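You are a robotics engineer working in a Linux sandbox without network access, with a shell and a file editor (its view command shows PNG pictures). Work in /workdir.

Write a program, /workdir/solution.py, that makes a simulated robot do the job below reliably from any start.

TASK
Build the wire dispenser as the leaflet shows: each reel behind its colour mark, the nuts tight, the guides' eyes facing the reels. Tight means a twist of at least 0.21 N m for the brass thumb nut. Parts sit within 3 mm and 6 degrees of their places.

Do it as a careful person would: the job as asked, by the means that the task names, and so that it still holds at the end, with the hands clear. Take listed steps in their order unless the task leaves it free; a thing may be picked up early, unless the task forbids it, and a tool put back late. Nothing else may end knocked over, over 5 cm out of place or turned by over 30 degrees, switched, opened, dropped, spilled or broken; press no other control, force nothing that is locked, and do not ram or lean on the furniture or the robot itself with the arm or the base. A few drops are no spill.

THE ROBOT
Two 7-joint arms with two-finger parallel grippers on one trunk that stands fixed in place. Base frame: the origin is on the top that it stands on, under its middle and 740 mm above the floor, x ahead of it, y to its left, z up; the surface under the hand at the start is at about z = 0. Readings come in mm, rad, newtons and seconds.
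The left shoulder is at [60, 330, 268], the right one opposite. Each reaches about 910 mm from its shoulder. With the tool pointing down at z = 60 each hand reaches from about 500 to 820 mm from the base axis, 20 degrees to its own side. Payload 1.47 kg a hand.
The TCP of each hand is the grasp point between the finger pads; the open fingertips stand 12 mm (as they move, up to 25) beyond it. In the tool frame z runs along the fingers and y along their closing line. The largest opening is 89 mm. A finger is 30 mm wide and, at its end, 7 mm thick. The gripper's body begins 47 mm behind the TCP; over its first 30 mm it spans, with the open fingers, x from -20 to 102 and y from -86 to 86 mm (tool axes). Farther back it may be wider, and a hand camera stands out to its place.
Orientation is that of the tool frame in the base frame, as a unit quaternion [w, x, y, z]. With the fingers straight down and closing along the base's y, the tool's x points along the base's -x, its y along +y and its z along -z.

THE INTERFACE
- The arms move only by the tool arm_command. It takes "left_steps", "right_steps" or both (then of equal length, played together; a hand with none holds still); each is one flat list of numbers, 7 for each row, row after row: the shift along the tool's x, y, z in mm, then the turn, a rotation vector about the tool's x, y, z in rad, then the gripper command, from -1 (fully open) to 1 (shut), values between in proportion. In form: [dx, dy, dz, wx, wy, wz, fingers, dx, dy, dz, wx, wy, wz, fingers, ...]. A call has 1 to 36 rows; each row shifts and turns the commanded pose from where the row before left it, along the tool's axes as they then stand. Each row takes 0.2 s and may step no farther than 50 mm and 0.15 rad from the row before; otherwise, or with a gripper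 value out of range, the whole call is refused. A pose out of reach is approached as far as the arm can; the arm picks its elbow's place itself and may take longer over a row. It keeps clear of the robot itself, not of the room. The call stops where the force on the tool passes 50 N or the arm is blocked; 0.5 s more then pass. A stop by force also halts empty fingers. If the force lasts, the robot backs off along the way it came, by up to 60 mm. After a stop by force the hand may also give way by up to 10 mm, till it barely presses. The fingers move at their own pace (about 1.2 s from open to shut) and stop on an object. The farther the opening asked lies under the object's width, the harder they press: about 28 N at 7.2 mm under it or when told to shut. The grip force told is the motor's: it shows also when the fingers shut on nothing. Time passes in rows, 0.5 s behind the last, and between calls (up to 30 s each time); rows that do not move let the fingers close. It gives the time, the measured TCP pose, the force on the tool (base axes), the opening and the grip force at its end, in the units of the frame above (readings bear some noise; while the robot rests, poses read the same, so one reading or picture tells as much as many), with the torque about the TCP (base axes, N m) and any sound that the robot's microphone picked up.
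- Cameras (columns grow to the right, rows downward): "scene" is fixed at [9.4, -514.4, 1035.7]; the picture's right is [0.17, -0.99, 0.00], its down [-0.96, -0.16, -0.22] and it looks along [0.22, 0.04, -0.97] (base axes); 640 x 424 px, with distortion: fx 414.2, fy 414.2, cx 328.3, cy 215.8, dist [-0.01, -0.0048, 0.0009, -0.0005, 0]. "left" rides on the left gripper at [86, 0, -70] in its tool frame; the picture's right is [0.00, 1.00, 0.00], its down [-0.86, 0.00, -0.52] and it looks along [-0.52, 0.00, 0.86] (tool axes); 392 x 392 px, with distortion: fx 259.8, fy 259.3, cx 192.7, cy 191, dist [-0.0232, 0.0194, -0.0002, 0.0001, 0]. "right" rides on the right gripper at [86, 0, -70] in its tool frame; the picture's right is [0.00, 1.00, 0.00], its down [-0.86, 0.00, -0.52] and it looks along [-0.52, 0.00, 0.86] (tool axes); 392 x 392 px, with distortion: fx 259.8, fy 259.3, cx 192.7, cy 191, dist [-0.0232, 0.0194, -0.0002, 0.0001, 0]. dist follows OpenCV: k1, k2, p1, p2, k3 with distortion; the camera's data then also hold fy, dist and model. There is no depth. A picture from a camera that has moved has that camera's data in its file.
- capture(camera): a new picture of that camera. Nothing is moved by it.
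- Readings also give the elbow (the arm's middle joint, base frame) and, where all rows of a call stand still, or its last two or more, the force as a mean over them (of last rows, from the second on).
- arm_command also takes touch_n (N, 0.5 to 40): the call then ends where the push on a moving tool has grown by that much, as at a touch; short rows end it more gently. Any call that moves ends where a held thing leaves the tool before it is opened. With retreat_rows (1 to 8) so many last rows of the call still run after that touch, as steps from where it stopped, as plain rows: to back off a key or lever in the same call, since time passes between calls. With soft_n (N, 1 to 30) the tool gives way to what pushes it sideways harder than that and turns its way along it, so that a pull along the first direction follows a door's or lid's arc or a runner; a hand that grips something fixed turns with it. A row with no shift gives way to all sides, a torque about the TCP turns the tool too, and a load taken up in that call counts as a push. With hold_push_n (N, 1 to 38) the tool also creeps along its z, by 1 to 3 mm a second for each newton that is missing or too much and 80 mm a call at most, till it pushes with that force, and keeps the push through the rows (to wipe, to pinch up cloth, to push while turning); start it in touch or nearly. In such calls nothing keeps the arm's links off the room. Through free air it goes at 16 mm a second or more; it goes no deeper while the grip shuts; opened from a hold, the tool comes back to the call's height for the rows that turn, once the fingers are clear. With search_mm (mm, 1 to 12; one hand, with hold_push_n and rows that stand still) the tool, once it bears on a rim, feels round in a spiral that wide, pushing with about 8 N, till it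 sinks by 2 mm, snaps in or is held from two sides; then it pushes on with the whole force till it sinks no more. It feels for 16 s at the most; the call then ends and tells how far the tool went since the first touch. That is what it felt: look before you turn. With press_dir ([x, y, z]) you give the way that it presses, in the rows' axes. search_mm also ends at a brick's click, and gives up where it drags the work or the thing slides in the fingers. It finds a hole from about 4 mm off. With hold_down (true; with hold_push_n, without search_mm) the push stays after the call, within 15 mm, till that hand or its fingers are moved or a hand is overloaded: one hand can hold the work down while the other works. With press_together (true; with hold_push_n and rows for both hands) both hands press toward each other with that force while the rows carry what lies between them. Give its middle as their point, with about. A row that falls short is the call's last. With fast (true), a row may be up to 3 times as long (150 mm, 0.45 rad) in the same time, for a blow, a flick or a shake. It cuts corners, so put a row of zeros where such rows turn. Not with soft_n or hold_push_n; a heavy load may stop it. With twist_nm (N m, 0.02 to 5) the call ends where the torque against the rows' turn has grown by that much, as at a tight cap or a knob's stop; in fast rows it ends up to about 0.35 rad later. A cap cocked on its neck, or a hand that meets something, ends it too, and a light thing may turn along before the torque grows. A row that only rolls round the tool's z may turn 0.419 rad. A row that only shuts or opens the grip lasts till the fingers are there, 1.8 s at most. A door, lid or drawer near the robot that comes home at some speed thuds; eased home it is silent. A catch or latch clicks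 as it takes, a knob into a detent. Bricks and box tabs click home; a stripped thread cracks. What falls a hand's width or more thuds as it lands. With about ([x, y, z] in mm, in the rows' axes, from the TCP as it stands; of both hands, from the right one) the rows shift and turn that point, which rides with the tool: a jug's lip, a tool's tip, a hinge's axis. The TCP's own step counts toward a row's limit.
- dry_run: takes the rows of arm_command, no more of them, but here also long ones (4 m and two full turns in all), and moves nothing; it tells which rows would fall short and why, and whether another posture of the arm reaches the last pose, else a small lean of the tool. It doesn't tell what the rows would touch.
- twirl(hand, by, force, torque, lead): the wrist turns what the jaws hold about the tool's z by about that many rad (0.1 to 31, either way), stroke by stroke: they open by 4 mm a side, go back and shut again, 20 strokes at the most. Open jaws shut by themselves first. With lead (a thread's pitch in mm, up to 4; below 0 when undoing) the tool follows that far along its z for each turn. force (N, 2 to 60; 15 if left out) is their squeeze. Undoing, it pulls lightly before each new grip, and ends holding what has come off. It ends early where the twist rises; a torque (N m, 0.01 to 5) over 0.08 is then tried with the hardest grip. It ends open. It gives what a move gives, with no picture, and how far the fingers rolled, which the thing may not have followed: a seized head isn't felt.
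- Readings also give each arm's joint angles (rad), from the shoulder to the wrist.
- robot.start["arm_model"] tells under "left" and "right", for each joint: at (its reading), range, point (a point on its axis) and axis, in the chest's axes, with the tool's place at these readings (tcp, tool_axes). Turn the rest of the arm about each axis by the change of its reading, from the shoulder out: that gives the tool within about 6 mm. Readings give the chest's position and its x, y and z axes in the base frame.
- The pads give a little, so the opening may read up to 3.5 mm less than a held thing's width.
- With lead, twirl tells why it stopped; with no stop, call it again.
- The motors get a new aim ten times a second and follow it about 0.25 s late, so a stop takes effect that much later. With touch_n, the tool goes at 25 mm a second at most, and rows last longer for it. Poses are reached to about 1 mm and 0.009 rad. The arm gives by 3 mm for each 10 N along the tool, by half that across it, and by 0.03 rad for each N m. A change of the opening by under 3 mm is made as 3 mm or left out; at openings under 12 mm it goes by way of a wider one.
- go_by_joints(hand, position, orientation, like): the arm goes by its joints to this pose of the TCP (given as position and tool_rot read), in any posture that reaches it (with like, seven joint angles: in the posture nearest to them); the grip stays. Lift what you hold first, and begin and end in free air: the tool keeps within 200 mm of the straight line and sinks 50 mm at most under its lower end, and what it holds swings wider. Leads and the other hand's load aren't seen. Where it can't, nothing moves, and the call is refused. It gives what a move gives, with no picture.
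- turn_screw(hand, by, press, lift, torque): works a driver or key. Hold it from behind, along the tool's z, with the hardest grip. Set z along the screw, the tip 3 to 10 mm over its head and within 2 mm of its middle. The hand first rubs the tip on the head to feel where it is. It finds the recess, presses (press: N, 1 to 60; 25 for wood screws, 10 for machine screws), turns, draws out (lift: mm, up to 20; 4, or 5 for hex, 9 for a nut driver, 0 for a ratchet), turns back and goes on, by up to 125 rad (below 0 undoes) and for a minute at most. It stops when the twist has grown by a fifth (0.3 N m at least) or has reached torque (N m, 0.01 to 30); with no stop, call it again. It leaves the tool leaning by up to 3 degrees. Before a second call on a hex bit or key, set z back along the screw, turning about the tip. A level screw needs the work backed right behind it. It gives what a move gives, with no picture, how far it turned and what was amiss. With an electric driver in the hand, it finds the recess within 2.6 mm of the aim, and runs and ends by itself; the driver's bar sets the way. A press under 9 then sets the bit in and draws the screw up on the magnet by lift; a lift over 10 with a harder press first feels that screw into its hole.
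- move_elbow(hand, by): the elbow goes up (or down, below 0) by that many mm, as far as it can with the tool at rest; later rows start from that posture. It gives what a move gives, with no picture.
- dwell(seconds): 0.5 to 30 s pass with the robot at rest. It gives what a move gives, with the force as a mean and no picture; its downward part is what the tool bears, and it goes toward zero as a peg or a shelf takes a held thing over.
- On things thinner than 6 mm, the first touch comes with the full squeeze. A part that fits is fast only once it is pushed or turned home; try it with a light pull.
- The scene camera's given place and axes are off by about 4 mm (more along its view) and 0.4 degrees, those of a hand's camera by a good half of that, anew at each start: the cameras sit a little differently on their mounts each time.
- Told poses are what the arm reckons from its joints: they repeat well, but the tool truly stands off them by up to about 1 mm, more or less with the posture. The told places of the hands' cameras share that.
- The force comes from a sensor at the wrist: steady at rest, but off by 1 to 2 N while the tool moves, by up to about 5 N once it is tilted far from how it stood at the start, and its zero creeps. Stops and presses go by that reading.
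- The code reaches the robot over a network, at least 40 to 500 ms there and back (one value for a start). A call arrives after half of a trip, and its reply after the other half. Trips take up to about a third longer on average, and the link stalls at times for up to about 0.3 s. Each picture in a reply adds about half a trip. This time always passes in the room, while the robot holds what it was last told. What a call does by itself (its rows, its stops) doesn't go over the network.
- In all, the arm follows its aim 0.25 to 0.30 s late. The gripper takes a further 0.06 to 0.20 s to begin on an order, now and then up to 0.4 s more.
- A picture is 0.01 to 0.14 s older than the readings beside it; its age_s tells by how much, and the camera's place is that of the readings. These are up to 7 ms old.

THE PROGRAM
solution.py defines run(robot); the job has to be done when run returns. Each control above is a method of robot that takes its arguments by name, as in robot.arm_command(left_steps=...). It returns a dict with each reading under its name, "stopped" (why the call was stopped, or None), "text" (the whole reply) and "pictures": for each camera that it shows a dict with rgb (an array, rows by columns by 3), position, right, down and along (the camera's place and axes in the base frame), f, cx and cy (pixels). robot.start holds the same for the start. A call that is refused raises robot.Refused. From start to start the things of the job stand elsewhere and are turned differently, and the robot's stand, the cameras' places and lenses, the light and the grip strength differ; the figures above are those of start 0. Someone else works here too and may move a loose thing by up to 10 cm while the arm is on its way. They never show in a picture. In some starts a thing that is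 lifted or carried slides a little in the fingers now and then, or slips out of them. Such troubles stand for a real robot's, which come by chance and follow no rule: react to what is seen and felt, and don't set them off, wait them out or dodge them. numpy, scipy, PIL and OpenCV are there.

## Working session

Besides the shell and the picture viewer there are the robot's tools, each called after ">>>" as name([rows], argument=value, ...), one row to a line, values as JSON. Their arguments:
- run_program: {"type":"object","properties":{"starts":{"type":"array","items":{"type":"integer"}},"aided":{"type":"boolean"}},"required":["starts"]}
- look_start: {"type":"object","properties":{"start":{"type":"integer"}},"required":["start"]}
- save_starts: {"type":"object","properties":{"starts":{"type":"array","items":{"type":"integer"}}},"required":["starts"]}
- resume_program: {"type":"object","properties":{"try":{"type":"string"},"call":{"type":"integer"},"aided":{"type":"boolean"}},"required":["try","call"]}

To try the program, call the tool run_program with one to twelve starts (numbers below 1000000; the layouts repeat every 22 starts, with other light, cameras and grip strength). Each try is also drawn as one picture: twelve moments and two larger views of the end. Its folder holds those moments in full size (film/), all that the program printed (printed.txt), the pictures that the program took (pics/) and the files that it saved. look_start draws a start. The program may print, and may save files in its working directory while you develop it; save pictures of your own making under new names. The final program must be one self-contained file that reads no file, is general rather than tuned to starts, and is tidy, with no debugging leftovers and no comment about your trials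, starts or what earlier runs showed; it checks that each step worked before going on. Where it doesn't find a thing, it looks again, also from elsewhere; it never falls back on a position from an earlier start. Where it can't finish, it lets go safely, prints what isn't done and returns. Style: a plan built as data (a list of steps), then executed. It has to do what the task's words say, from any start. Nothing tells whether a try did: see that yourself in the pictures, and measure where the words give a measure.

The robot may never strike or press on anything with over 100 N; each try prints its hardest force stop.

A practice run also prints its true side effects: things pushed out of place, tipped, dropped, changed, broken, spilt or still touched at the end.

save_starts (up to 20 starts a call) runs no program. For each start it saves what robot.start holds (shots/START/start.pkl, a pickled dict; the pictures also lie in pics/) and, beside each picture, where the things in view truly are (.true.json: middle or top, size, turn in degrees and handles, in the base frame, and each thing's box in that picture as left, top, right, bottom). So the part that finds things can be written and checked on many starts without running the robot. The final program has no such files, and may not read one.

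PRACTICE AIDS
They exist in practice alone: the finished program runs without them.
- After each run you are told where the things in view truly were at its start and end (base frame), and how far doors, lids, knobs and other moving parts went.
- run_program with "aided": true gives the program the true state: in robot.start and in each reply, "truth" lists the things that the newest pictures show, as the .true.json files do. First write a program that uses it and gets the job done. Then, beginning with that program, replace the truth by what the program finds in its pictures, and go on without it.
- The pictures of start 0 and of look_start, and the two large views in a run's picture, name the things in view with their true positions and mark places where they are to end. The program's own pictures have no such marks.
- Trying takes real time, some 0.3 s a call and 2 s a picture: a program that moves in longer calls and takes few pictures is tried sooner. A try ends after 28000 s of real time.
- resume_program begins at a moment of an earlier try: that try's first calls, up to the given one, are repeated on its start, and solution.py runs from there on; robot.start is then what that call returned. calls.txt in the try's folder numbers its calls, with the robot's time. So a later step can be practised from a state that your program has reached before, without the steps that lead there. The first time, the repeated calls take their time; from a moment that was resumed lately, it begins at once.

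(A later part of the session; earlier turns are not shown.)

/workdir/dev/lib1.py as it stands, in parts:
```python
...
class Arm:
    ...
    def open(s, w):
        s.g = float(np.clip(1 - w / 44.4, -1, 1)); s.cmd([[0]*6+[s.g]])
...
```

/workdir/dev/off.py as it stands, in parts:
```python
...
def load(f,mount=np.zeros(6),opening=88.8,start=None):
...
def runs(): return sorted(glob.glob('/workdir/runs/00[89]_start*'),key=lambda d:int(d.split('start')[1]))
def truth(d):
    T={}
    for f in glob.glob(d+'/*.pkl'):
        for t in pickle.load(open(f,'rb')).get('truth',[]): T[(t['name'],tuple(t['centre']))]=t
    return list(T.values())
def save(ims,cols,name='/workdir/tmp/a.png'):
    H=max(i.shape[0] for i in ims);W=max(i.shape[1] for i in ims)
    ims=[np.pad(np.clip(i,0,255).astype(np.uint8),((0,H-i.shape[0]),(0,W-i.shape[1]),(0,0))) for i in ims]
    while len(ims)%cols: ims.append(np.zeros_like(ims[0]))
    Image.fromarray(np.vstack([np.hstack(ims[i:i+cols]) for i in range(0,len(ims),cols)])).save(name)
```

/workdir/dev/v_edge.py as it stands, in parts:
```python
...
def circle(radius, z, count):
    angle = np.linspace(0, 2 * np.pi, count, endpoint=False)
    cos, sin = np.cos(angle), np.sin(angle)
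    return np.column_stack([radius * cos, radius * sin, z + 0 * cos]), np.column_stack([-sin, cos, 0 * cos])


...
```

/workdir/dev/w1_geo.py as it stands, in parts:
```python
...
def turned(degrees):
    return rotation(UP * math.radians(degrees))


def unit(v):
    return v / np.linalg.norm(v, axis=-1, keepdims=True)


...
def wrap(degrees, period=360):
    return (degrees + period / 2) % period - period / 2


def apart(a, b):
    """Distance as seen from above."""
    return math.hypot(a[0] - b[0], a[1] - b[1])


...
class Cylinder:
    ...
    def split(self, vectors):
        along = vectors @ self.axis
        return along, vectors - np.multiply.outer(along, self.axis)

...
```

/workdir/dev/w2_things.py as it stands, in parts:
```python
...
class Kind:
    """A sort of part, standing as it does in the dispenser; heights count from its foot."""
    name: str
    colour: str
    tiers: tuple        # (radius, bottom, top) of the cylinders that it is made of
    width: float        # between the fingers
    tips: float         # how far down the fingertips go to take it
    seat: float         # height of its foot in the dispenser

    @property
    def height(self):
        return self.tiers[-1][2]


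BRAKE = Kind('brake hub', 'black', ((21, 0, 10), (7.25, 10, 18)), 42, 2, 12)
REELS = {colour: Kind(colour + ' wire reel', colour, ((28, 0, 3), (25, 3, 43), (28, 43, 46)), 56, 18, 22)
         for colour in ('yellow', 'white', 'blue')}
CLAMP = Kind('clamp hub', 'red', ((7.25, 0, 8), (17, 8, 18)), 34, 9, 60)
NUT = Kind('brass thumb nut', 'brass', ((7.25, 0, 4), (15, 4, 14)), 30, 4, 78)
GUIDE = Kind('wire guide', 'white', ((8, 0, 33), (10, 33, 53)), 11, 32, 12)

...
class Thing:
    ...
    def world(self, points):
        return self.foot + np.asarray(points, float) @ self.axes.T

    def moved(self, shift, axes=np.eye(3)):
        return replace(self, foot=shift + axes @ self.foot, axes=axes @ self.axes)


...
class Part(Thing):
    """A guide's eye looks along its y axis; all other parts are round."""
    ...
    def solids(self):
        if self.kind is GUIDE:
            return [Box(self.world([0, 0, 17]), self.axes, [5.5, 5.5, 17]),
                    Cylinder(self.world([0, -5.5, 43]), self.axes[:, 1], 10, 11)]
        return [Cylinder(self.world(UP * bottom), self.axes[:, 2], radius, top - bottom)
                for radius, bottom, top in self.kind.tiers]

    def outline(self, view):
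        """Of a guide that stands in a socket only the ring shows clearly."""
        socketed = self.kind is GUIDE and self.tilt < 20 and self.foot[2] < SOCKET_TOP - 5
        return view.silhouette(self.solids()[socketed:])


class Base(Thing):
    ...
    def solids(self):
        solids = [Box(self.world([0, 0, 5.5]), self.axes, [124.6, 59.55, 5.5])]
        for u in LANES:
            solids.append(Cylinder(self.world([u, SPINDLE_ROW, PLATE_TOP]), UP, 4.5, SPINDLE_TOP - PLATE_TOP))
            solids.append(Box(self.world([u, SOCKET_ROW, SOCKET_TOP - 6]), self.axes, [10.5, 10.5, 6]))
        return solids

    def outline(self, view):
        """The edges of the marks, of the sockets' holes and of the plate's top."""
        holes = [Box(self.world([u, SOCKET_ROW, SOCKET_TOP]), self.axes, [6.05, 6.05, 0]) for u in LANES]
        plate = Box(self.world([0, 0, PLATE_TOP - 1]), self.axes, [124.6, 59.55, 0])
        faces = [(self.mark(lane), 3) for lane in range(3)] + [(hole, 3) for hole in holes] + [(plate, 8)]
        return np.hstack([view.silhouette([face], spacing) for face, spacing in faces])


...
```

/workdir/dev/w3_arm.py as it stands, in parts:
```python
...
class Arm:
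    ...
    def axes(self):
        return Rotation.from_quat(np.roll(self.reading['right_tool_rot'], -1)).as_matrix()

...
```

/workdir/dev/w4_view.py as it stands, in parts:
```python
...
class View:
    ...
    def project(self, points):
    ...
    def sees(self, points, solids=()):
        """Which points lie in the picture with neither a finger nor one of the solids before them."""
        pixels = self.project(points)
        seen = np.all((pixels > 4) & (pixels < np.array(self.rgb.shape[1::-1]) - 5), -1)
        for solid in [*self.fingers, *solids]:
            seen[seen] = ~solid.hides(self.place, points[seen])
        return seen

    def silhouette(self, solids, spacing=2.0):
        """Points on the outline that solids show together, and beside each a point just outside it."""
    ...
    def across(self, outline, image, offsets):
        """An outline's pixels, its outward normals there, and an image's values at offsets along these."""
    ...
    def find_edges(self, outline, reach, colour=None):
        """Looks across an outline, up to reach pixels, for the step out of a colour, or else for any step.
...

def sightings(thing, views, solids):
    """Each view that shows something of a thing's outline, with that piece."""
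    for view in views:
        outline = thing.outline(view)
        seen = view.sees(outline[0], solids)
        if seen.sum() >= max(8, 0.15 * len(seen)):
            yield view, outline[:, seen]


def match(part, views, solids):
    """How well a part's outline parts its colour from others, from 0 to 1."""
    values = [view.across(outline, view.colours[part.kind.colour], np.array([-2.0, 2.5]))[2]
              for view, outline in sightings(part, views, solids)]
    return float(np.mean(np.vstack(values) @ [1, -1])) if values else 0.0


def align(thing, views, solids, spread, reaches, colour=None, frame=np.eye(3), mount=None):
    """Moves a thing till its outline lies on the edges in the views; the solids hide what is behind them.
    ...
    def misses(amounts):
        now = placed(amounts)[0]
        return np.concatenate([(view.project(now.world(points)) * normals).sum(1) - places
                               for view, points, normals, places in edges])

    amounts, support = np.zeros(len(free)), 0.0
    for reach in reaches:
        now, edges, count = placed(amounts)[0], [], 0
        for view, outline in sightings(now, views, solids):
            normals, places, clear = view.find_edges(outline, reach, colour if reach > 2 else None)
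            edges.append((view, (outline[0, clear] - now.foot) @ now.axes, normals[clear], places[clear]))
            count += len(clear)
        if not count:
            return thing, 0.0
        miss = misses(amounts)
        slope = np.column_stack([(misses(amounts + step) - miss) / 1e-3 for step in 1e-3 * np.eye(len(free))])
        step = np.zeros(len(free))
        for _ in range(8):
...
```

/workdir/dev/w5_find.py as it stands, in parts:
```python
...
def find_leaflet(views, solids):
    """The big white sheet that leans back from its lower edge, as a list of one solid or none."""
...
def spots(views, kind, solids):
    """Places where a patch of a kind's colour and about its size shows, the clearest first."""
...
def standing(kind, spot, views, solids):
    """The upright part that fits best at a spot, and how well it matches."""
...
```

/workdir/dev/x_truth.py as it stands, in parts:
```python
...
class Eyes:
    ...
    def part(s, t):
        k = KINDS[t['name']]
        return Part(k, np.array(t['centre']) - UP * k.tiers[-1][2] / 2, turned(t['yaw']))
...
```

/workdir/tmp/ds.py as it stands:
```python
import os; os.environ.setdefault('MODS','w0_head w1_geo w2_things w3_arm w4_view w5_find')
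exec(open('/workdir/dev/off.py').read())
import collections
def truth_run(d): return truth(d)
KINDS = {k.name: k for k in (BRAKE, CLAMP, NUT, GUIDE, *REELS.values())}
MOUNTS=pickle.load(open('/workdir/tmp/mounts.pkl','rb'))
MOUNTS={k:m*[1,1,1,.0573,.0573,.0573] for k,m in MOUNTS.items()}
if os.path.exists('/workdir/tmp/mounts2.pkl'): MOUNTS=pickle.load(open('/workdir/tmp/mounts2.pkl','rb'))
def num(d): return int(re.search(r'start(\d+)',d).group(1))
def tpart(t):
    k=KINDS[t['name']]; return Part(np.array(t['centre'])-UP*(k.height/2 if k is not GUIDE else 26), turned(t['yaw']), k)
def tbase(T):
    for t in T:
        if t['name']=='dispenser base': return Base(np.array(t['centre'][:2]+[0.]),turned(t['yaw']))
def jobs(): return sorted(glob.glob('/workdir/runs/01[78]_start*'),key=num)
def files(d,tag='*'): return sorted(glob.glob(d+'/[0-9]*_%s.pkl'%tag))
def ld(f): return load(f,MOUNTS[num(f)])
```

```bash
cd /workdir; cat > tmp/t3.py <<'E'
exec(open('tmp/ds.py').read())
col=[Cylinder([60,-330,0],UP,66,15),Cylinder([60,-330,0],UP,48,330)]
stat=collections.defaultdict(list); fp=collections.defaultdict(list)
nv=int(sys.argv[1])
for d in runs():
    m=MOUNTS[num(d)]
    V=[load(f'{d}/s{k}.pkl',m) for k in range(3)]+[load(f'{d}/c{k}.pkl',m) for k in range(nv)]
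    T=[tpart(t) for t in truth(d) if t['name'] in KINDS]; t0=time.time()
    b=tbase(truth(d)); solids=col+find_leaflet(V,col+b.solids())+b.solids()[1:]; found=[];n=0
    for kind in [*REELS.values(),GUIDE,BRAKE,CLAMP,NUT]:
        for spot in spots(V,kind,solids)[:12]:
            p,s=standing(kind,spot,V,solids); n+=1
            tt=[t for t in T if t.kind is kind and apart(t.foot,p.foot)<6]
            if tt and tt[0] not in found:
                found.append(tt[0]); stat[kind.name].append([*(p.foot-tt[0].foot)[:2],wrap(p.yaw-tt[0].yaw,180)*(kind is GUIDE),s]); solids+=p.solids()
            else: fp[kind.name].append((round(s,2),num(d),p.foot[:2].round().tolist()))
    print(num(d),len(T),'missed',[(t.kind.name,t.foot) for t in T if t not in found],n,'%.1fs'%(time.time()-t0))
for k,x in stat.items():
    x=np.array(x); print('%-18s'%k,'mean',x.mean(0)[:3],'max',np.abs(x).max(0)[:3],'match',np.sort(x[:,3])[[0,1,len(x)//2]],'false',sorted(fp[k])[::-1][:3])
E
python tmp/t3.py 4; python tmp/t3.py 0
```

```text
Traceback (most recent call last):
  File "/workdir/tmp/t3.py", line 12, in <module>
    p,s=standing(kind,spot,V,solids); n+=1
        ~~~~~~~~^^^^^^^^^^^^^^^^^^^^
  File "<string>", line 86, in standing
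  File "<string>", line 157, in align
  File "<string>", line 119, in sightings
  File "<string>", line 75, in outline
TypeError: slice indices must be integers or None or have an __index__ method
Traceback (most recent call last):
  File "/workdir/tmp/t3.py", line 12, in <module>
    p,s=standing(kind,spot,V,solids); n+=1
        ~~~~~~~~^^^^^^^^^^^^^^^^^^^^
  File "<string>", line 86, in standing
  File "<string>", line 157, in align
  File "<string>", line 119, in sightings
  File "<string>", line 75, in outline
TypeError: slice indices must be integers or None or have an __index__ method
```

```bash
cd /workdir; sed -i 's/return view.silhouette(self.solids()\[socketed:\])/return view.silhouette(self.solids()[1:] if socketed else self.solids())/' dev/w2_things.py; python tmp/t3.py 4; python tmp/t3.py 0 | grep -v 'missed \[\]'
```

```text
0 15 missed [] 51 6.6s
1 15 missed [] 50 6.3s
2 15 missed [] 52 6.7s
3 15 missed [] 52 6.6s
4 15 missed [] 53 6.8s
5 15 missed [] 49 6.5s
6 15 missed [] 52 6.7s
7 15 missed [] 50 6.5s
8 15 missed [] 52 6.7s
9 15 missed [] 52 6.6s
10 15 missed [] 50 6.5s
13 15 missed [] 51 6.4s
17 15 missed [] 53 6.7s
20 15 missed [] 54 6.8s
21 15 missed [] 52 6.6s
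yellow wire reel   mean [ 0.27 -0.3   0.  ] max [1.57 1.66 0.  ] match [0.76 0.84 0.9 ] false [(0.19, 8, [313.0, -707.0]), (0.17, 10, [329.0, -709.0]), (0.14, 7, [216.0, -671.0])]
white wire reel    mean [-0.07 -0.2   0.  ] max [1.32 1.47 0.  ] match [0.76 0.77 0.83] false [(0.35, 4, [472.0, -240.0]), (0.34, 13, [472.0, -699.0]), (0.34, 6, [501.0, -259.0])]
blue wire reel     mean [ 0.31 -0.27  0.  ] max [1.63 1.41 0.  ] match [0.97 0.97 0.99] false [(0.09, 10, [172.0, -216.0]), (0.09, 6, [149.0, -236.0]), (0.08, 9, [204.0, -540.0])]
wire guide         mean [-0.02 -0.29  0.9 ] max [1.57 1.64 6.17] match [0.86 0.89 0.94] false [(0.7, 13, [502.0, -297.0]), (0.67, 9, [-48.0, 48.0]), (0.66, 17, [661.0, -212.0])]
brake hub          mean [ 0.4 -0.1  0. ] max [2.03 1.52 0.  ] match [0.64 0.65 0.82] false [(0.85, 4, [225.0, -257.0]), (0.79, 2, [209.0, -259.0]), (0.72, 21, [194.0, -244.0])]
clamp hub          mean [ 0.28 -0.31  0.  ] max [1.83 2.16 0.  ] match [0.89 0.92 0.99] false []
brass thumb nut    mean [ 0.58 -0.04  0.  ] max [2.51 2.52 0.  ] match [0.68 0.72 0.96] false [(0.71, 5, [312.0, -254.0]), (0.71, 0, [389.0, -236.0]), (0.69, 20, [302.0, -171.0])]
5 15 missed [('brass thumb nut', array([ 131., -661.,    0.]))] 50 3.1s
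8 15 missed [('brass thumb nut', array([ 114., -633.,    0.]))] 49 3.2s
10 15 missed [('brass thumb nut', array([ 141., -670.,    0.]))] 48 3.2s
20 15 missed [('white wire reel', array([ 141., -193.,    0.])), ('blue wire reel', array([211., -32.,   0.]))] 53 3.1s
yellow wire reel   mean [ 0.31 -0.32  0.  ] max [1.57 1.58 0.  ] match [0.82 0.85 0.94] false [(0.15, 5, [251.0, -685.0]), (0.13, 2, [252.0, -375.0]), (0.12, 21, [234.0, -348.0])]
white wire reel    mean [ 0.02 -0.31  0.  ] max [1.43 1.31 0.  ] match [0.75 0.75 0.8 ] false [(0.6, 5, [440.0, -572.0]), (0.46, 3, [452.0, -556.0]), (0.38, 21, [473.0, -281.0])]
blue wire reel     mean [ 0.54 -0.29  0.  ] max [2.14 1.25 0.  ] match [0.97 0.99 0.99] false [(0.29, 20, [225.0, -44.0]), (0.07, 9, [206.0, -541.0]), (0.07, 7, [218.0, -537.0])]
wire guide         mean [-0.02 -0.38  0.11] max [1.71 1.73 8.65] match [0.83 0.84 0.94] false [(0.67, 20, [197.0, -247.0]), (0.67, 9, [-48.0, 48.0]), (0.66, 7, [229.0, -251.0])]
brake hub          mean [ 0.5 -0.1  0. ] max [2.21 1.45 0.  ] match [0.65 0.65 0.88] false [(0.83, 4, [223.0, -258.0]), (0.7, 21, [196.0, -243.0]), (0.67, 17, [187.0, -253.0])]
clamp hub          mean [ 0.47 -0.13  0.  ] max [1.89 1.63 0.  ] match [0.96 0.96 1.  ] false []
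brass thumb nut    mean [ 0.78 -0.16  0.  ] max [2.51 2.52 0.  ] match [0.43 0.62 0.97] false [(0.86, 20, [304.0, -203.0]), (0.77, 17, [314.0, -265.0]), (0.77, 3, [302.0, -262.0])]
```

```bash
cd /workdir; cat > tmp/t4.py <<'E'
exec(open('tmp/ds.py').read())
col=[Cylinder([60,-330,0],UP,66,15),Cylinder([60,-330,0],UP,48,330)]
stat=collections.defaultdict(list); rng=np.random.default_rng(0); bad=[]
for d in jobs():
    for f in files(d,'pick'):
        v=ld(f); kind=KINDS[v.rec['kind']]; P=[tpart(t) for t in v.rec['truth'] if t['name'] in KINDS]
        tt=[p for p in P if p.kind is kind and apart(p.foot,v.rec['foot'])<15]
        solids=col+[s for p in P if p not in tt for s in p.solids()]
        g=Part(v.rec['foot']+np.r_[rng.normal(0,1.5,2),0],turned(-90+rng.normal(0,4)),kind)
        g.foot[2]=4*(kind is GUIDE)
        p,sup=align(g,[v],solids,(4,4,0,0,0,6*(kind is GUIDE)),(6,4,3,2),kind.colour); s=match(p,[v],solids)
        if not tt: print('gone',f,s,sup); continue
        e=(p.foot-tt[0].foot)@v.tool
        stat[kind.name].append([*e[:2],wrap(p.yaw-tt[0].yaw,180)*(kind is GUIDE),s,sup])
        if s<0.65 or np.hypot(*e[:2])>2: bad.append((f[14:],kind.name,e[:2],round(s,2)))
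for k,x in stat.items():
    x=np.array(x); print('%-18s'%k,'mean',x.mean(0)[:3],'sd',x.std(0)[:3],'max',np.abs(x).max(0)[:3],'match',np.sort(x[:,3])[[0,1,len(x)//2]],'sup',np.sort(x[:,4])[[0,1,len(x)//2]])
for b in bad: print(*b)
E
python tmp/t4.py
```

```text
gone /workdir/runs/018_start1/029_pick.pkl 0.0 0.07964601769911504
gone /workdir/runs/018_start2/029_pick.pkl -0.01390235821213738 0.04424778761061947
gone /workdir/runs/018_start6/035_pick.pkl 0.00413493264829163 0.05357142857142857
gone /workdir/runs/018_start9/023_pick.pkl -0.0425868877209723 0.08928571428571429
gone /workdir/runs/018_start20/022_pick.pkl 0.0 0.05357142857142857
brake hub          mean [-0.12  0.04  0.  ] sd [0.62 0.87 0.  ] max [1.23 1.67 0.  ] match [0.87 0.88 0.96] sup [0.8  0.82 0.92]
yellow wire reel   mean [ 0.19 -0.1   0.  ] sd [0.67 0.77 0.  ] max [1.71 1.59 0.  ] match [0.89 0.94 0.96] sup [0.92 0.93 0.99]
white wire reel    mean [ 0.17 -0.15  0.  ] sd [0.56 0.71 0.  ] max [1.33 1.58 0.  ] match [0.77 0.8  0.89] sup [0.84 0.88 0.96]
blue wire reel     mean [-0.11 -0.07  0.  ] sd [0.91 0.58 0.  ] max [1.57 1.27 0.  ] match [0.99 0.99 1.  ] sup [0.8  0.87 0.96]
clamp hub          mean [ 0.31 -0.15  0.  ] sd [0.62 0.9  0.  ] max [1.46 1.87 0.  ] match [0.98 1.   1.  ] sup [0.52 0.56 0.71]
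brass thumb nut    mean [ 0.17 -0.14  0.  ] sd [0.86 0.84 0.  ] max [1.84 1.92 0.  ] match [0.55 0.9  0.99] sup [0.26 0.28 0.49]
wire guide         mean [0.74 0.04 0.32] sd [0.55 0.79 0.85] max [1.7  1.49 1.97] match [0.83 0.84 0.97] sup [0.86 0.86 0.93]
017_start4/066_pick.pkl brass thumb nut [ 1.24 -0.83] 0.55
017_start4/072_pick.pkl brass thumb nut [ 1.28 -1.92] 0.9
018_start8/066_pick.pkl brass thumb nut [ 0.67 -1.9 ] 0.97
```

```bash
cd /workdir; cat >> tmp/ds.py <<'E'
def crop(v,things,half=40,S=4,solids=(),centre=None):
    im=cv2.resize(np.pad(v.rgb,((100,100),(100,100),(0,0))),None,fx=S,fy=S,interpolation=cv2.INTER_CUBIC)
    for p,c in zip(things,((0,255,255),(255,0,255),(255,255,0))):
        o=p.outline(v)[0]
        for q in np.round((v.project(o[v.sees(o,solids)])+100.5)*S-0.5).astype(int): cv2.circle(im,tuple(map(int,q)),1,c,-1)
    c=(v.project(things[0].middle if centre is None else centre)+100).astype(int)
    return im[max(0,c[1]-half)*S:(c[1]+half)*S,max(0,c[0]-half)*S:(c[0]+half)*S]
def heldpart(v): return Part(v.rec['foot'],v.rec['axes'],KINDS[v.rec['kind']]).moved(v.tcp,v.tool)
E
cat > tmp/t5.py <<'E'
exec(open('tmp/ds.py').read())
ims=[]
for d in ['runs/017_start4','runs/018_start8']:
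  for name in ('clamp hub','brass thumb nut','brake hub'):
    F=[f for f in files(d) if pickle.load(open(f,'rb')).get('kind')==name]
    f=F[6]; v=ld(f); kind=KINDS[name]
    p,sup=align(Part(v.rec['foot'],np.eye(3),kind),[v],[],(4,4,0,0,0,0),(6,4,3,2),kind.colour)
    ims.append(crop(v,[p],26,8))
    for f in (F[7],F[10]):
        v=ld(f); p=heldpart(v); q,s=align(p,[v],[],(1,1,2,0,1,0),(4,3,2,2),frame=v.tool); print(name,(q.foot-p.foot)@v.tool,q.tilt,s)
        ims.append(crop(v,[q],52,4))
save(ims[:9]+ims[12:15],3)
E
python tmp/t5.py
```

```text
clamp hub [-2.14 -0.22  0.8 ] 1.093390893608879 0.864406779661017
clamp hub [-1.83  0.18  0.65] 1.1865337941301997 0.85
brass thumb nut [-2.14 -0.5   2.89] 1.2257235348568793 1.0
brass thumb nut [-2.04 -0.37  2.46] 1.0364930511028139 0.9722222222222222
brake hub [-1.23 -0.05  0.03] 1.2326469999966376 0.9210526315789473
brake hub [-1.27 -0.11  0.81] 1.3501323553477234 0.8648648648648649
clamp hub [-0.85 -0.25  2.52] 0.7202905549637287 0.85
clamp hub [-1.63 -0.16  2.63] 1.113106408176368 0.8070175438596491
brass thumb nut [-2.51  0.39  4.16] 1.353397792718502 0.9183673469387755
brass thumb nut [-2.67  0.35  3.9 ] 0.9928111958374845 0.8775510204081632
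brake hub [-1.5  -0.98  2.58] 1.347087264558678 0.9696969696969697
brake hub [-1.41 -0.82  2.08] 1.074907618664795 0.8484848484848485
```

View /workdir/tmp/a.png

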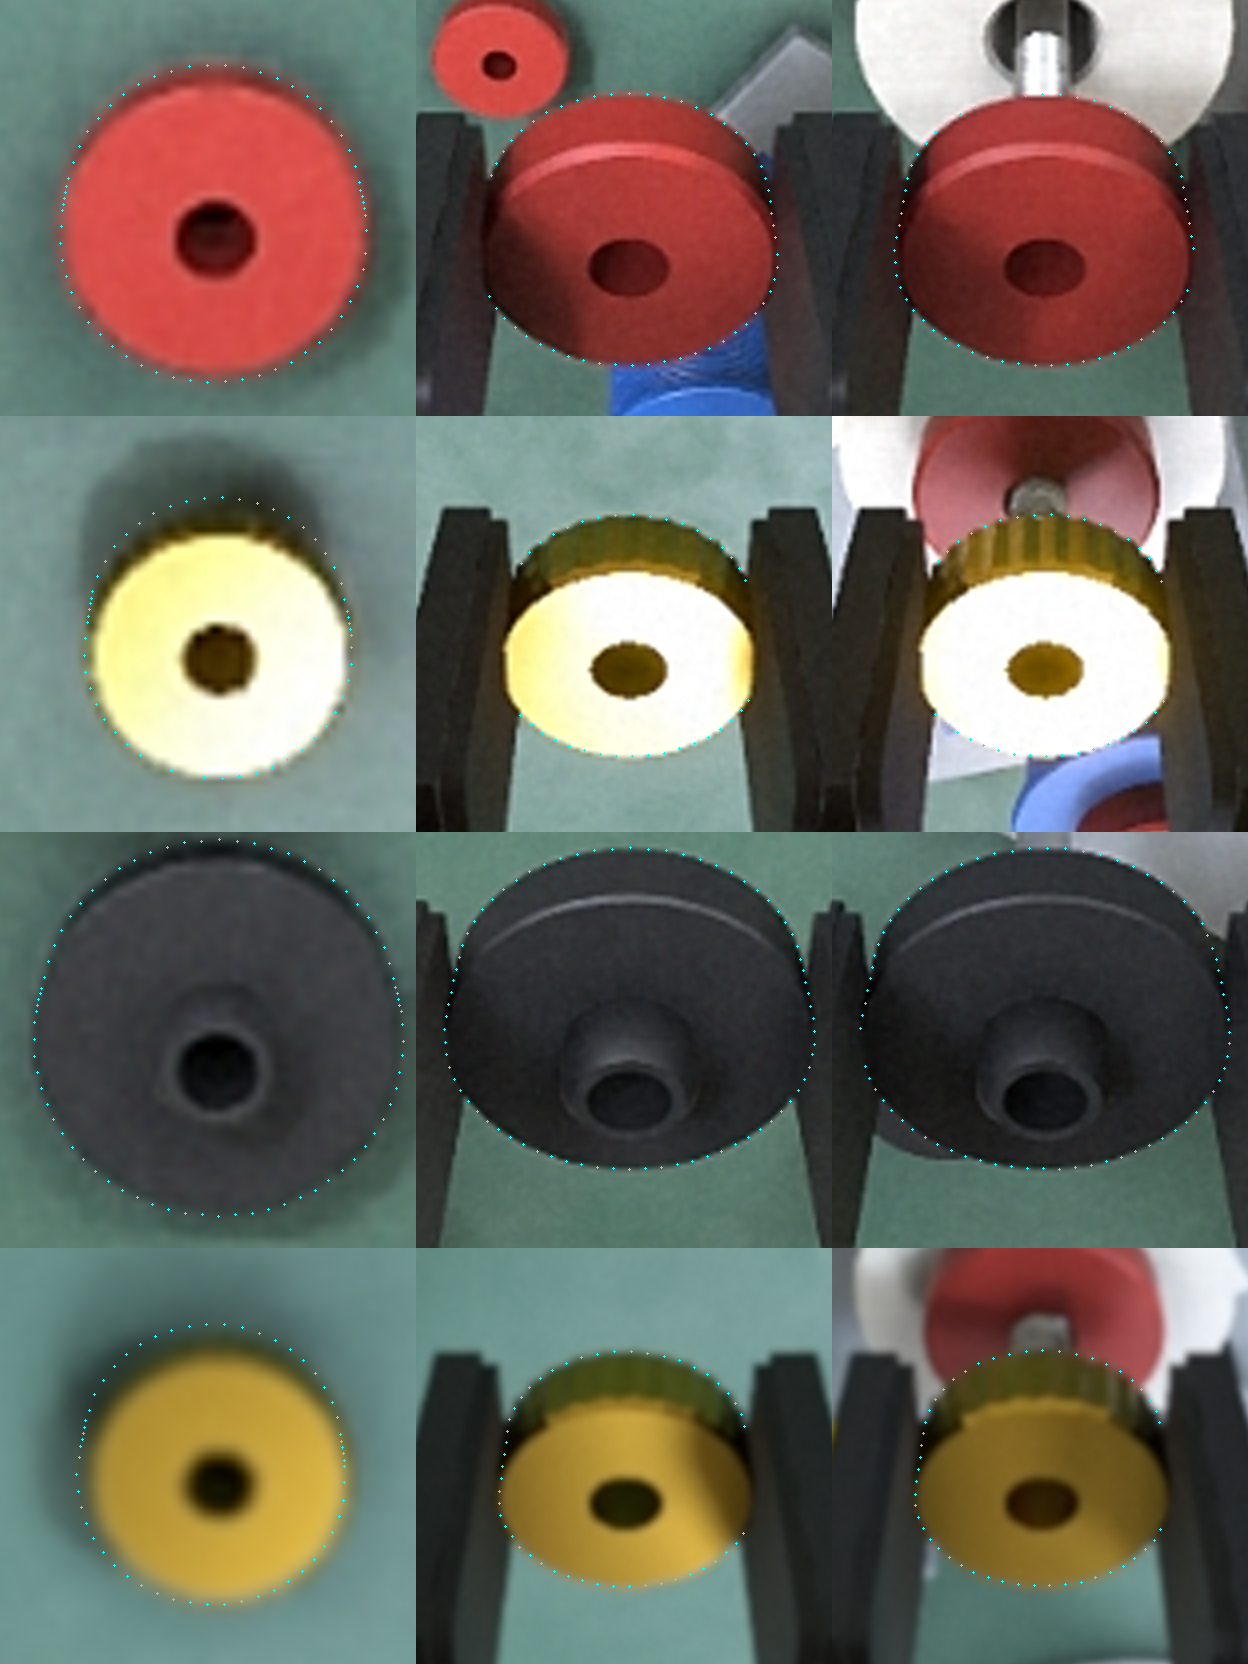

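```bash
cd /workdir; python - <<'E'
s=open('dev/w2_things.py').read()
s=s.replace("""    width: float        # between the fingers
""","""    bore: float         # radius
    width: float        # between the fingers
""")
s=s.replace("(7.25, 10, 18)), 42,","(7.25, 10, 18)), 4.3, 42,").replace("(28, 43, 46)), 56,","(28, 43, 46)), 7.5, 56,").replace("(17, 8, 18)), 34,","(17, 8, 18)), 4.3, 34,").replace("(15, 4, 14)), 30,","(15, 4, 14)), 4.3, 30,").replace("(10, 33, 53)), 11,","(10, 33, 53)), 0, 11,")
s=s.replace('''        return view.silhouette(self.solids()[1:] if socketed else self.solids())
''','''        return view.silhouette(self.solids()[1:] if socketed else self.solids())

    def edges(self, view):
        """The outline, and the rim of the bore where an end faces the camera."""
        edges = [self.outline(view)]
        facing = unit(view.place - self.middle) @ self.axes[:, 2]
        if self.kind.bore and abs(facing) > 0.5:
            end = self.world(UP * self.kind.height * (facing > 0))
            edges.append(view.silhouette([Cylinder(end, self.axes[:, 2], self.kind.bore, 0)], 0.7))
        return np.hstack(edges)
''')
s=s.replace('''    def outline(self, view):
        """The edges of the marks, of the sockets' holes and of the plate's top."""''','''    def edges(self, view):
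        """The edges of the marks, of the sockets' holes and of the plate's top."""''')
open('dev/w2_things.py','w').write(s)
s=open('dev/w4_view.py').read()
s=s.replace('''def sightings(thing, views, solids):
    """Each view that shows something of a thing's outline, with that piece."""
    for view in views:
        outline = thing.outline(view)
''','''def sightings(lines, views, solids):
    """Each view that shows something of the lines of a thing, with that piece."""
    for view in views:
        outline = lines(view)
''')
s=s.replace("in sightings(part, views, solids)]","in sightings(part.outline, views, solids)]")
s=s.replace('''        for view, outline in sightings(now, views, solids):
            normals, places, clear = view.find_edges(outline, reach, colour if reach > 2 else None)''','''        coarse = colour if reach > 2 else None
        for view, outline in sightings(now.outline if coarse else now.edges, views, solids):
            normals, places, clear = view.find_edges(outline, reach, coarse)''')
open('dev/w4_view.py','w').write(s)
E
cat > tmp/t6.py <<'E'
exec(open('tmp/ds.py').read())
R=collections.defaultdict(list)
for d in jobs():
    for f in files(d,'pick'):
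        v=ld(f); kind=KINDS[v.rec['kind']]
        if not [t for t in v.rec['truth'] if t['name']==kind.name and apart(t['centre'],v.rec['foot'])<5]: continue
        g=Part(v.rec['foot']*[1,1,0]+UP*4*(kind is GUIDE),turned(-90),kind)
        p,sup=align(g,[v],[],(4,4,0,0,0,6*(kind is GUIDE)),(6,4,3,2,2),kind.colour)
        o=p.edges(v); n0=p.outline(v).shape[1]
        n,pl,ok=v.find_edges(o,2); r=(pl-(v.project(o[0])*n).sum(1))*np.linalg.norm(p.middle-v.place)/260
        r[~ok]=np.nan; n[n0:]*=0; sil=np.arange(len(r))<n0
        R[kind.name].append([np.nanmedian(r[sil&(abs(n[:,0])>.8)]),np.nanmedian(r[sil&(n[:,1]>.8)]),np.nanmedian(r[sil&(n[:,1]<-.8)]),np.nanmedian(r[~sil]) if kind.bore else 0,sup])
for k,x in R.items(): print('%-18s'%k,'side, low(top rim), high(foot rim), bore, sup',np.nanmedian(x,0),np.nanstd(x,0))
E
python tmp/t6.py 2>&1 | grep -v -i warn
```

```text
brake hub          side, low(top rim), high(foot rim), bore, sup [ 0.13 -0.14 -0.19 -0.09  0.95] [0.18 0.11 0.06 0.15 0.04]
yellow wire reel   side, low(top rim), high(foot rim), bore, sup [-0.06 -0.1  -0.43  0.55  0.84] [0.04 0.08 0.13 0.13 0.07]
white wire reel    side, low(top rim), high(foot rim), bore, sup [-0.04 -0.13 -0.53  0.61  0.8 ] [0.06 0.09 0.24 0.18 0.07]
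blue wire reel     side, low(top rim), high(foot rim), bore, sup [-0.21 -0.18 -0.31  0.61  0.79] [0.07 0.12 0.09 0.14 0.08]
clamp hub          side, low(top rim), high(foot rim), bore, sup [-0.39 -0.68 -0.29 -0.04  0.86] [0.15 0.08 0.07 0.14 0.06]
brass thumb nut    side, low(top rim), high(foot rim), bore, sup [-1.   -0.95 -0.47 -0.29  0.57] [0.21 0.26 0.33 0.18 0.09]
wire guide         side, low(top rim), high(foot rim), bore, sup [-0.06 -0.1  -0.1   0.    0.93] [0.14 0.14 0.08 0.   0.03]
```

```bash
cd /workdir; python - <<'E'
s=open('dev/w2_things.py').read()
s=s.replace("((28, 0, 3), (25, 3, 43), (28, 43, 46)), 7.5,","((27.8, 0, 3), (25, 3, 43), (27.8, 43, 46)), 8.1,").replace("(17, 8, 18)), 4.3,","(16.6, 8, 18)), 4.3,").replace("(15, 4, 14)), 4.3,","(14.2, 4, 14)), 4.1,")
open('dev/w2_things.py','w').write(s)
E
python tmp/t6.py 2>&1 | grep -v -i warn; python tmp/t4.py | grep -v gone
cat > tmp/t7.py <<'E'
exec(open('tmp/ds.py').read())
R=collections.defaultdict(list); odd=[]
for d in jobs():
    F=files(d); last=None
    for i,f in enumerate(F):
        if 'pick' in f:
            v=ld(f); kind=KINDS[v.rec['kind']]
            g=Part(v.rec['foot']*[1,1,0]+UP*4*(kind is GUIDE),turned(-90),kind)
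            p,sup=align(g,[v],[],(4,4,0,0,0,6*(kind is GUIDE)),(6,4,3,2,2),kind.colour)
            tt=[t for t in v.rec['truth'] if t['name']==kind.name and apart(t['centre'],v.rec['foot'])<5]
            if tt: corr=p.foot-tpart(tt[0]).foot; first=True
        if 'held' not in f: continue
        v=ld(f); 
        if first:
            h=Part(v.rec['foot']+corr@v.tool*[1,0,1]-(0.5*UP@v.tool if kind is GUIDE else 0)*-1,v.rec['axes'],kind); first=False
        p=h.moved(v.tcp,v.tool)
        fr=np.column_stack([np.cross(v.tool[:,1],UP),v.tool[:,1],UP])
        res=[align(p.moved(-UP*s),[v],[],(0,0.5,2,0,0,0),(3,2,2),frame=fr) for s in (0,3,6,9,12,15)]
        sl=[(p.foot-q.foot)[2] for q,_ in res]; su=[s for _,s in res]; b=int(np.argmax(su))
        other=max([u for u,s in zip(su,sl) if abs(s-sl[b])>2.5],default=0)
        R[kind.name].append([sl[b],su[b],su[b]-other,(res[b][0].foot-p.foot)@v.tool[:,1]])
        if abs(sl[b])>2 or su[b]-other<0.1: odd.append((f[14:],kind.name,np.round([sl[b],su[b],other],2)))
for k,x in R.items():
    x=np.array(x); print('%-18s'%k,'slide',np.percentile(x[:,0],[5,50,95]),'sup',np.percentile(x[:,1],[0,5,50]),'margin',np.percentile(x[:,2],[0,5,50]),'y',np.percentile(x[:,3],[5,50,95]))
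for o in odd[:40]: print(*o)
print(len(odd))
E
python tmp/t7.py
```

```text
brake hub          side, low(top rim), high(foot rim), bore, sup [ 0.13 -0.14 -0.19 -0.09  0.95] [0.18 0.11 0.06 0.15 0.04]
yellow wire reel   side, low(top rim), high(foot rim), bore, sup [ 0.13  0.14 -0.3  -0.09  0.97] [0.06 0.05 0.14 0.09 0.03]
white wire reel    side, low(top rim), high(foot rim), bore, sup [ 0.14  0.14 -0.47  0.01  0.96] [0.09 0.05 0.22 0.13 0.05]
blue wire reel     side, low(top rim), high(foot rim), bore, sup [ 0.01  0.07 -0.16 -0.02  0.97] [0.06 0.07 0.15 0.09 0.05]
clamp hub          side, low(top rim), high(foot rim), bore, sup [ 0.04 -0.2  -0.02 -0.03  0.94] [0.11 0.07 0.04 0.14 0.02]
brass thumb nut    side, low(top rim), high(foot rim), bore, sup [-0.25 -0.06  0.11 -0.07  0.92] [0.17 0.07 0.11 0.18 0.05]
wire guide         side, low(top rim), high(foot rim), bore, sup [-0.06 -0.1  -0.1   0.    0.93] [0.14 0.14 0.08 0.   0.03]
brake hub          mean [-0.08  0.02  0.  ] sd [0.6  0.86 0.  ] max [1.15 1.69 0.  ] match [0.87 0.88 0.95] sup [0.85 0.88 0.94]
yellow wire reel   mean [ 0.34 -0.1   0.  ] sd [0.64 0.77 0.  ] max [1.84 1.6  0.  ] match [0.87 0.9  0.93] sup [0.54 0.66 0.97]
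white wire reel    mean [ 0.34 -0.12  0.  ] sd [0.62 0.74 0.  ] max [1.48 1.59 0.  ] match [0.75 0.77 0.88] sup [0.7  0.84 0.94]
blue wire reel     mean [ 0.08 -0.05  0.  ] sd [0.92 0.59 0.  ] max [1.65 1.19 0.  ] match [0.99 0.99 1.  ] sup [0.72 0.96 0.97]
clamp hub          mean [ 0.45 -0.12  0.  ] sd [0.61 0.92 0.  ] max [1.37 1.87 0.  ] match [0.99 1.   1.  ] sup [0.88 0.89 0.94]
brass thumb nut    mean [0.45 0.06 0.  ] sd [0.69 0.74 0.  ] max [1.76 1.2  0.  ] match [0.51 0.98 1.  ] sup [0.84 0.85 0.91]
wire guide         mean [0.74 0.04 0.32] sd [0.55 0.79 0.85] max [1.7  1.49 1.97] match [0.83 0.84 0.97] sup [0.86 0.86 0.93]
018_start1/057_pick.pkl clamp hub [ 1.07 -1.69] 1.0
017_start4/066_pick.pkl brass thumb nut [ 0.71 -0.58] 0.51
018_start7/034_pick.pkl blue wire reel [ 1.65 -1.19] 1.0
brake hub          slide [-0.3   0.43  1.42] sup [0.46 0.55 0.7 ] margin [0.19 0.29 0.38] y [-0.77  0.24  1.15]
yellow wire reel   slide [-0.2   0.32  1.49] sup [0.51 0.54 0.62] margin [0.25 0.3  0.39] y [-0.84  0.01  1.08]
white wire reel    slide [-0.23  0.44  1.44] sup [0.42 0.47 0.59] margin [0.18 0.2  0.32] y [-0.57  0.    0.72]
blue wire reel     slide [-0.3   0.54  1.04] sup [0.49 0.55 0.63] margin [0.2  0.26 0.41] y [-0.71  0.35  1.01]
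clamp hub          slide [-0.54  0.27  0.99] sup [0.68 0.74 0.82] margin [0.4  0.47 0.58] y [-0.76 -0.12  0.96]
brass thumb nut    slide [-0.68  0.09  0.97] sup [0.29 0.78 0.9 ] margin [0.02 0.49 0.64] y [-0.69  0.12  1.32]
wire guide         slide [-0.13  4.56 14.59] sup [0.41 0.56 0.7 ] margin [0.   0.   0.05] y [-0.96 -0.24  1.19]
017_start0/081_held.pkl wire guide [5.14 0.65 0.65]
017_start0/082_held.pkl wire guide [8.39 0.59 0.58]
017_start0/083_held.pkl wire guide [14.52  0.75  0.74]
017_start0/084_held.pkl wire guide [5.22 0.73 0.69]
017_start0/087_held.pkl wire guide [10.94  0.68  0.66]
017_start0/088_held.pkl wire guide [0.16 0.64 0.63]
017_start0/089_held.pkl wire guide [3.18 0.69 0.64]
017_start0/090_held.pkl wire guide [0.03 0.58 0.57]
017_start0/093_held.pkl wire guide [3.72 0.56 0.55]
017_start0/094_held.pkl wire guide [3.86 0.65 0.65]
017_start0/095_held.pkl wire guide [0.03 0.67 0.66]
017_start0/096_held.pkl wire guide [3.36 0.71 0.6 ]
018_start1/011_held.pkl brake hub [4.97 0.72 0.35]
018_start1/012_held.pkl brake hub [4.7  0.68 0.36]
018_start1/013_held.pkl brake hub [5.16 0.72 0.41]
018_start1/014_held.pkl brake hub [5.12 0.75 0.38]
018_start1/086_held.pkl wire guide [14.69  0.75  0.68]
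018_start1/087_held.pkl wire guide [12.16  0.67  0.64]
018_start1/090_held.pkl wire guide [12.43  0.69  0.61]
018_start1/091_held.pkl wire guide [6.91 0.58 0.34]
018_start1/092_held.pkl wire guide [14.84  0.7   0.69]
018_start1/093_held.pkl wire guide [12.74  0.76  0.69]
018_start1/096_held.pkl wire guide [6.66 0.8  0.79]
018_start1/097_held.pkl wire guide [6.01 0.59 0.56]
018_start1/098_held.pkl wire guide [5.18 0.75 0.67]
018_start1/099_held.pkl wire guide [3.64 0.72 0.69]
018_start2/071_held.pkl brass thumb nut [-0.04  0.29  0.27]
018_start2/082_held.pkl wire guide [-0.09  0.68  0.59]
018_start2/084_held.pkl wire guide [13.41  0.88  0.66]
018_start2/085_held.pkl wire guide [-0.33  0.71  0.71]
018_start2/090_held.pkl wire guide [13.42  0.8   0.68]
018_start2/091_held.pkl wire guide [4.84 0.73 0.65]
018_start2/094_held.pkl wire guide [0.63 0.77 0.74]
018_start2/095_held.pkl wire guide [2.5  0.64 0.6 ]
018_start2/096_held.pkl wire guide [4.3  0.75 0.64]
018_start2/097_held.pkl wire guide [4.34 0.73 0.68]
018_start3/078_held.pkl wire guide [-0.14  0.57  0.48]
018_start3/079_held.pkl wire guide [14.52  0.67  0.62]
018_start3/080_held.pkl wire guide [0.09 0.68 0.68]
018_start3/081_held.pkl wire guide [12.5   0.64  0.57]
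107
```

```bash
cd /workdir; cat > tmp/t7.py <<'E'
exec(open('tmp/ds.py').read())
def sharp(part,view,c,d):
    e=part.edges(view); e=e[:,view.sees(e[0])]
    _,n,val=view.across(e,view.rgb,np.array([-d,d]))
    st=np.linalg.norm(val[:,0]-val[:,1],axis=1)
    return np.average(np.log(st+c),weights=n[:,1]**4)
D=[]
for d in jobs():
    F=files(d); last=None
    for i,f in enumerate(F):
        if 'pick' in f:
            v=ld(f); kind=KINDS[v.rec['kind']]
            g=Part(v.rec['foot']*[1,1,0]+UP*4*(kind is GUIDE),turned(-90),kind)
            p,sup=align(g,[v],[],(4,4,0,0,0,6*(kind is GUIDE)),(6,4,3,2,2),kind.colour)
            tt=[t for t in v.rec['truth'] if t['name']==kind.name and apart(t['centre'],v.rec['foot'])<5]
            if tt: corr=p.foot-tpart(tt[0]).foot; first=True
        if 'held' not in f: continue
        v=ld(f); 
        if first:
            h=Part(v.rec['foot']+corr@v.tool*[1,0,1]+(0.5*UP@v.tool if kind is GUIDE else 0),v.rec['axes'],kind); first=False
        D.append((f,v,h.moved(v.tcp,v.tool)))
S=np.arange(-3,16,0.5)
for c,dd in ((3,1.),):
  R=collections.defaultdict(list); odd=[]
  for f,v,p in D:
    sc=np.array([sharp(p.moved(-UP*s),v,c,dd) for s in S]); b=sc.argmax(); other=sc[np.abs(S-S[b])>2.5].max()
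    R[p.kind.name].append([S[b],sc[b],sc[b]-other])
    if abs(S[b])>2.1 or sc[b]-other<0.1: odd.append((f[14:],p.kind.name,np.round([S[b],sc[b],other,S[np.argmax(sc*(np.abs(S-S[b])>2.5))]],2)))
  for k,x in R.items():
    x=np.array(x); print('%-18s'%k,'slide',np.percentile(x[:,0],[5,50,95]),'sc',np.percentile(x[:,1],[0,5,50]),'margin',np.percentile(x[:,2],[0,5,50]))
  for o in odd[:40]: print(*o)
  print(len(odd))
E
python tmp/t7.py
```

```text
bash:  3713 Killed                     python tmp/t7.py
```

```bash
cd /workdir; sed -i 's/        D.append((f,v,h.moved(v.tcp,v.tool)))/        v.colours=None; D.append((f,v,h.moved(v.tcp,v.tool)))/' tmp/t7.py; free -m | head -2; nproc; python tmp/t7.py
```

```text
               total        used        free      shared  buff/cache   available
Mem:            3984         246        3839          13          45        3738
2
brake hub          slide [-0.5  0.   1.5] sc [2.96 3.17 3.67] margin [0.73 1.   1.38]
yellow wire reel   slide [-0.4  0.5  1.9] sc [3.28 3.37 3.75] margin [1.02 1.12 1.37]
white wire reel    slide [-0.43  0.5   1.  ] sc [3.37 3.48 3.78] margin [0.96 1.02 1.3 ]
blue wire reel     slide [-0.5  0.5  1. ] sc [3.28 3.39 3.61] margin [0.99 1.1  1.35]
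clamp hub          slide [-0.5  0.   1. ] sc [3.28 3.55 3.87] margin [0.75 1.17 1.46]
brass thumb nut    slide [-1.  0.  1.] sc [3.18 3.69 4.29] margin [0.65 1.15 1.74]
wire guide         slide [-1.02  0.5  14.5 ] sc [2.66 3.2  3.79] margin [0.   0.04 0.39]
017_start0/081_held.pkl wire guide [12.5  3.4  3.4  0. ]
017_start0/087_held.pkl wire guide [5.5  3.55 3.51 0.5 ]
017_start0/089_held.pkl wire guide [3.   4.77 4.38 0.  ]
017_start0/090_held.pkl wire guide [ 3.5   4.81  4.58 -2.5 ]
017_start0/094_held.pkl wire guide [4.   3.42 2.86 0.  ]
017_start0/095_held.pkl wire guide [3.5  4.19 3.66 0.  ]
017_start0/096_held.pkl wire guide [ 5.5   4.34  3.21 -1.5 ]
018_start1/011_held.pkl brake hub [ 5.    3.76  2.31 13.  ]
018_start1/012_held.pkl brake hub [ 5.    3.65  2.31 -1.  ]
018_start1/013_held.pkl brake hub [ 5.5   3.74  2.35 13.  ]
018_start1/014_held.pkl brake hub [ 5.   3.5  2.3 -1. ]
018_start1/085_held.pkl wire guide [13.5   3.63  3.57  0.5 ]
018_start1/086_held.pkl wire guide [14.5   3.71  3.64  1.5 ]
018_start1/090_held.pkl wire guide [12.5   4.5   3.88  0.  ]
018_start1/092_held.pkl wire guide [13.5   3.92  3.15  2.5 ]
018_start1/098_held.pkl wire guide [ 5.    3.52  3.4  14.  ]
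018_start2/094_held.pkl wire guide [12.    3.75  3.71  0.  ]
018_start2/096_held.pkl wire guide [4.5  3.39 3.27 1.5 ]
018_start3/079_held.pkl wire guide [14.5  4.2  3.4 -0.5]
018_start3/080_held.pkl wire guide [14.5   4.05  3.34  0.  ]
018_start3/086_held.pkl wire guide [12.5   3.45  3.31  0.  ]
017_start4/079_held.pkl wire guide [ 6.5   3.7   3.57 12.  ]
017_start4/082_held.pkl wire guide [6.5  4.41 3.82 0.5 ]
017_start4/085_held.pkl wire guide [10.5   3.7   3.54  3.5 ]
017_start4/087_held.pkl wire guide [ 5.5   4.74  4.57 -0.5 ]
017_start4/088_held.pkl wire guide [6.   4.82 4.54 0.  ]
017_start4/092_held.pkl wire guide [5.5  3.27 3.06 2.5 ]
017_start4/093_held.pkl wire guide [ 3.    4.45  3.6  -0.5 ]
017_start4/094_held.pkl wire guide [ 5.5   4.72  3.9  -0.5 ]
018_start5/079_held.pkl wire guide [13.    3.61  3.5  -0.5 ]
018_start5/080_held.pkl wire guide [13.    3.51  3.49 -0.5 ]
018_start5/086_held.pkl wire guide [15.    3.79  3.29  4.5 ]
018_start5/092_held.pkl wire guide [ 2.5   3.48  3.47 12.5 ]
018_start7/079_held.pkl wire guide [15.5   4.4   3.25  0.  ]
018_start7/080_held.pkl wire guide [13.5   3.88  3.75  0.  ]
018_start8/024_held.pkl yellow wire reel [ 2.5   3.83  2.5  14.  ]
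018_start8/080_held.pkl wire guide [ 0.    3.59  3.55 13.  ]
018_start8/081_held.pkl wire guide [15.    3.61  3.21  0.5 ]
018_start8/093_held.pkl wire guide [12.    3.19  3.19  6.  ]
018_start10/079_held.pkl wire guide [15.5   3.78  3.49  6.  ]
51
```

```bash
cd /workdir; cat > tmp/t8.py <<'E'
exec(open('tmp/t7.py').read().split("S=np.arange(-3")[0].replace("F=files(d);","F=[f for f in files(d) if pickle.load(open(f,'rb')).get('kind')=='wire guide'];"))
S=np.arange(-3,16,0.5)
def inner(part,v):
    P=part.world([[5.5,y,z] for z in np.arange(1.5,24,0.5) for y in (-2,0,2)]) if (v.place-part.foot)@part.axes[:,0]>0 else part.world([[-5.5,y,z] for z in np.arange(1.5,24,0.5) for y in (-2,0,2)])
    px=v.project(P).astype(np.float32).reshape(-1,3,2); c=cv2.remap(v.rgb,px,None,cv2.INTER_LINEAR).mean(1)
    return np.log(np.linalg.norm(c[4:]-c[:-4],axis=1).max()+3)
SC=[(np.array([sharp(p.moved(-UP*s),v,3,1.) for s in S]),np.array([inner(p.moved(-UP*s),v) for s in S])) for f,v,p in D]
for w,pen in ((0.5,0),(1,0),(1,0.02),(1.5,0.02),(1,0.05)):
  odd=[];mg=[]
  for (f,v,p),(a,b_) in zip(D,SC):
    sc=a-w*b_-pen*np.abs(S); b=sc.argmax(); other=sc[np.abs(S-S[b])>2.5].max(); mg.append(sc[b]-other)
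    if abs(S[b])>2.1: odd.append((f[18:30],S[b],round(sc[b]-other,2)))
  print(w,pen,len(D),len(odd),np.percentile(mg,[0,5,20,50]),' '.join('%s %.1f %.2f,'%o for o in odd[:16]))
E
python tmp/t8.py
```

```text
0.5 0 120 15 [0.01 0.17 0.49 0.87] start0/082_h -2.5 1.41, start0/090_h -2.5 1.11, start0/094_h 4.0 0.38, start3/079_h 14.5 0.42, start7/079_h 15.5 0.67, start7/092_h -2.5 0.13, start10/079_ 6.0 0.17, start10/086_ -3.0 0.85, start10/092_ -2.5 1.52, start20/082_ 9.0 0.86, start20/083_ 8.5 0.47, start20/084_ 11.0 0.89, start20/085_ 8.5 0.70, start20/089_ 14.5 0.09, start20/097_ -2.5 0.24,
1 0 120 13 [0.05 0.31 0.91 1.7 ] start0/082_h -2.5 2.73, start0/090_h -2.5 2.45, start0/094_h 4.0 0.21, start1/087_h -2.5 2.35, start7/092_h -2.5 1.02, start10/079_ 6.0 0.05, start10/086_ -3.0 1.70, start10/092_ -2.5 2.47, start20/082_ 9.0 0.87, start20/083_ 6.5 0.91, start20/084_ 11.0 0.31, start20/085_ 7.5 1.14, start20/097_ -2.5 1.03,
1 0.02 120 12 [0.06 0.4  1.01 1.9 ] start0/082_h -2.5 2.69, start0/090_h -2.5 2.47, start0/094_h 4.0 0.13, start1/087_h -2.5 2.39, start7/092_h -2.5 1.00, start10/086_ -3.0 1.64, start10/092_ -2.5 2.43, start20/082_ 9.0 0.74, start20/083_ 6.5 0.99, start20/084_ 11.0 0.25, start20/085_ 7.5 1.02, start20/097_ -2.5 0.99,
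1.5 0.02 120 10 [0.04 0.68 1.44 2.87] start0/082_h -2.5 4.00, start0/090_h -2.5 3.80, start1/087_h -2.5 3.84, start10/086_ -3.0 2.49, start10/092_ -2.5 3.38, start20/082_ 9.0 0.75, start20/083_ 6.5 1.35, start20/084_ 8.0 0.33, start20/085_ 7.0 1.02, start20/097_ -2.5 1.79,
1 0.05 120 11 [0.01 0.49 1.07 2.04] start0/082_h -2.5 2.63, start0/090_h -2.5 2.50, start0/094_h 4.0 0.01, start7/092_h -2.5 0.97, start10/086_ -3.0 1.55, start10/092_ -2.5 2.37, start20/082_ 9.0 0.53, start20/083_ 6.5 0.94, start20/084_ 10.5 0.23, start20/085_ 7.0 0.86, start20/097_ -2.5 0.93,
```

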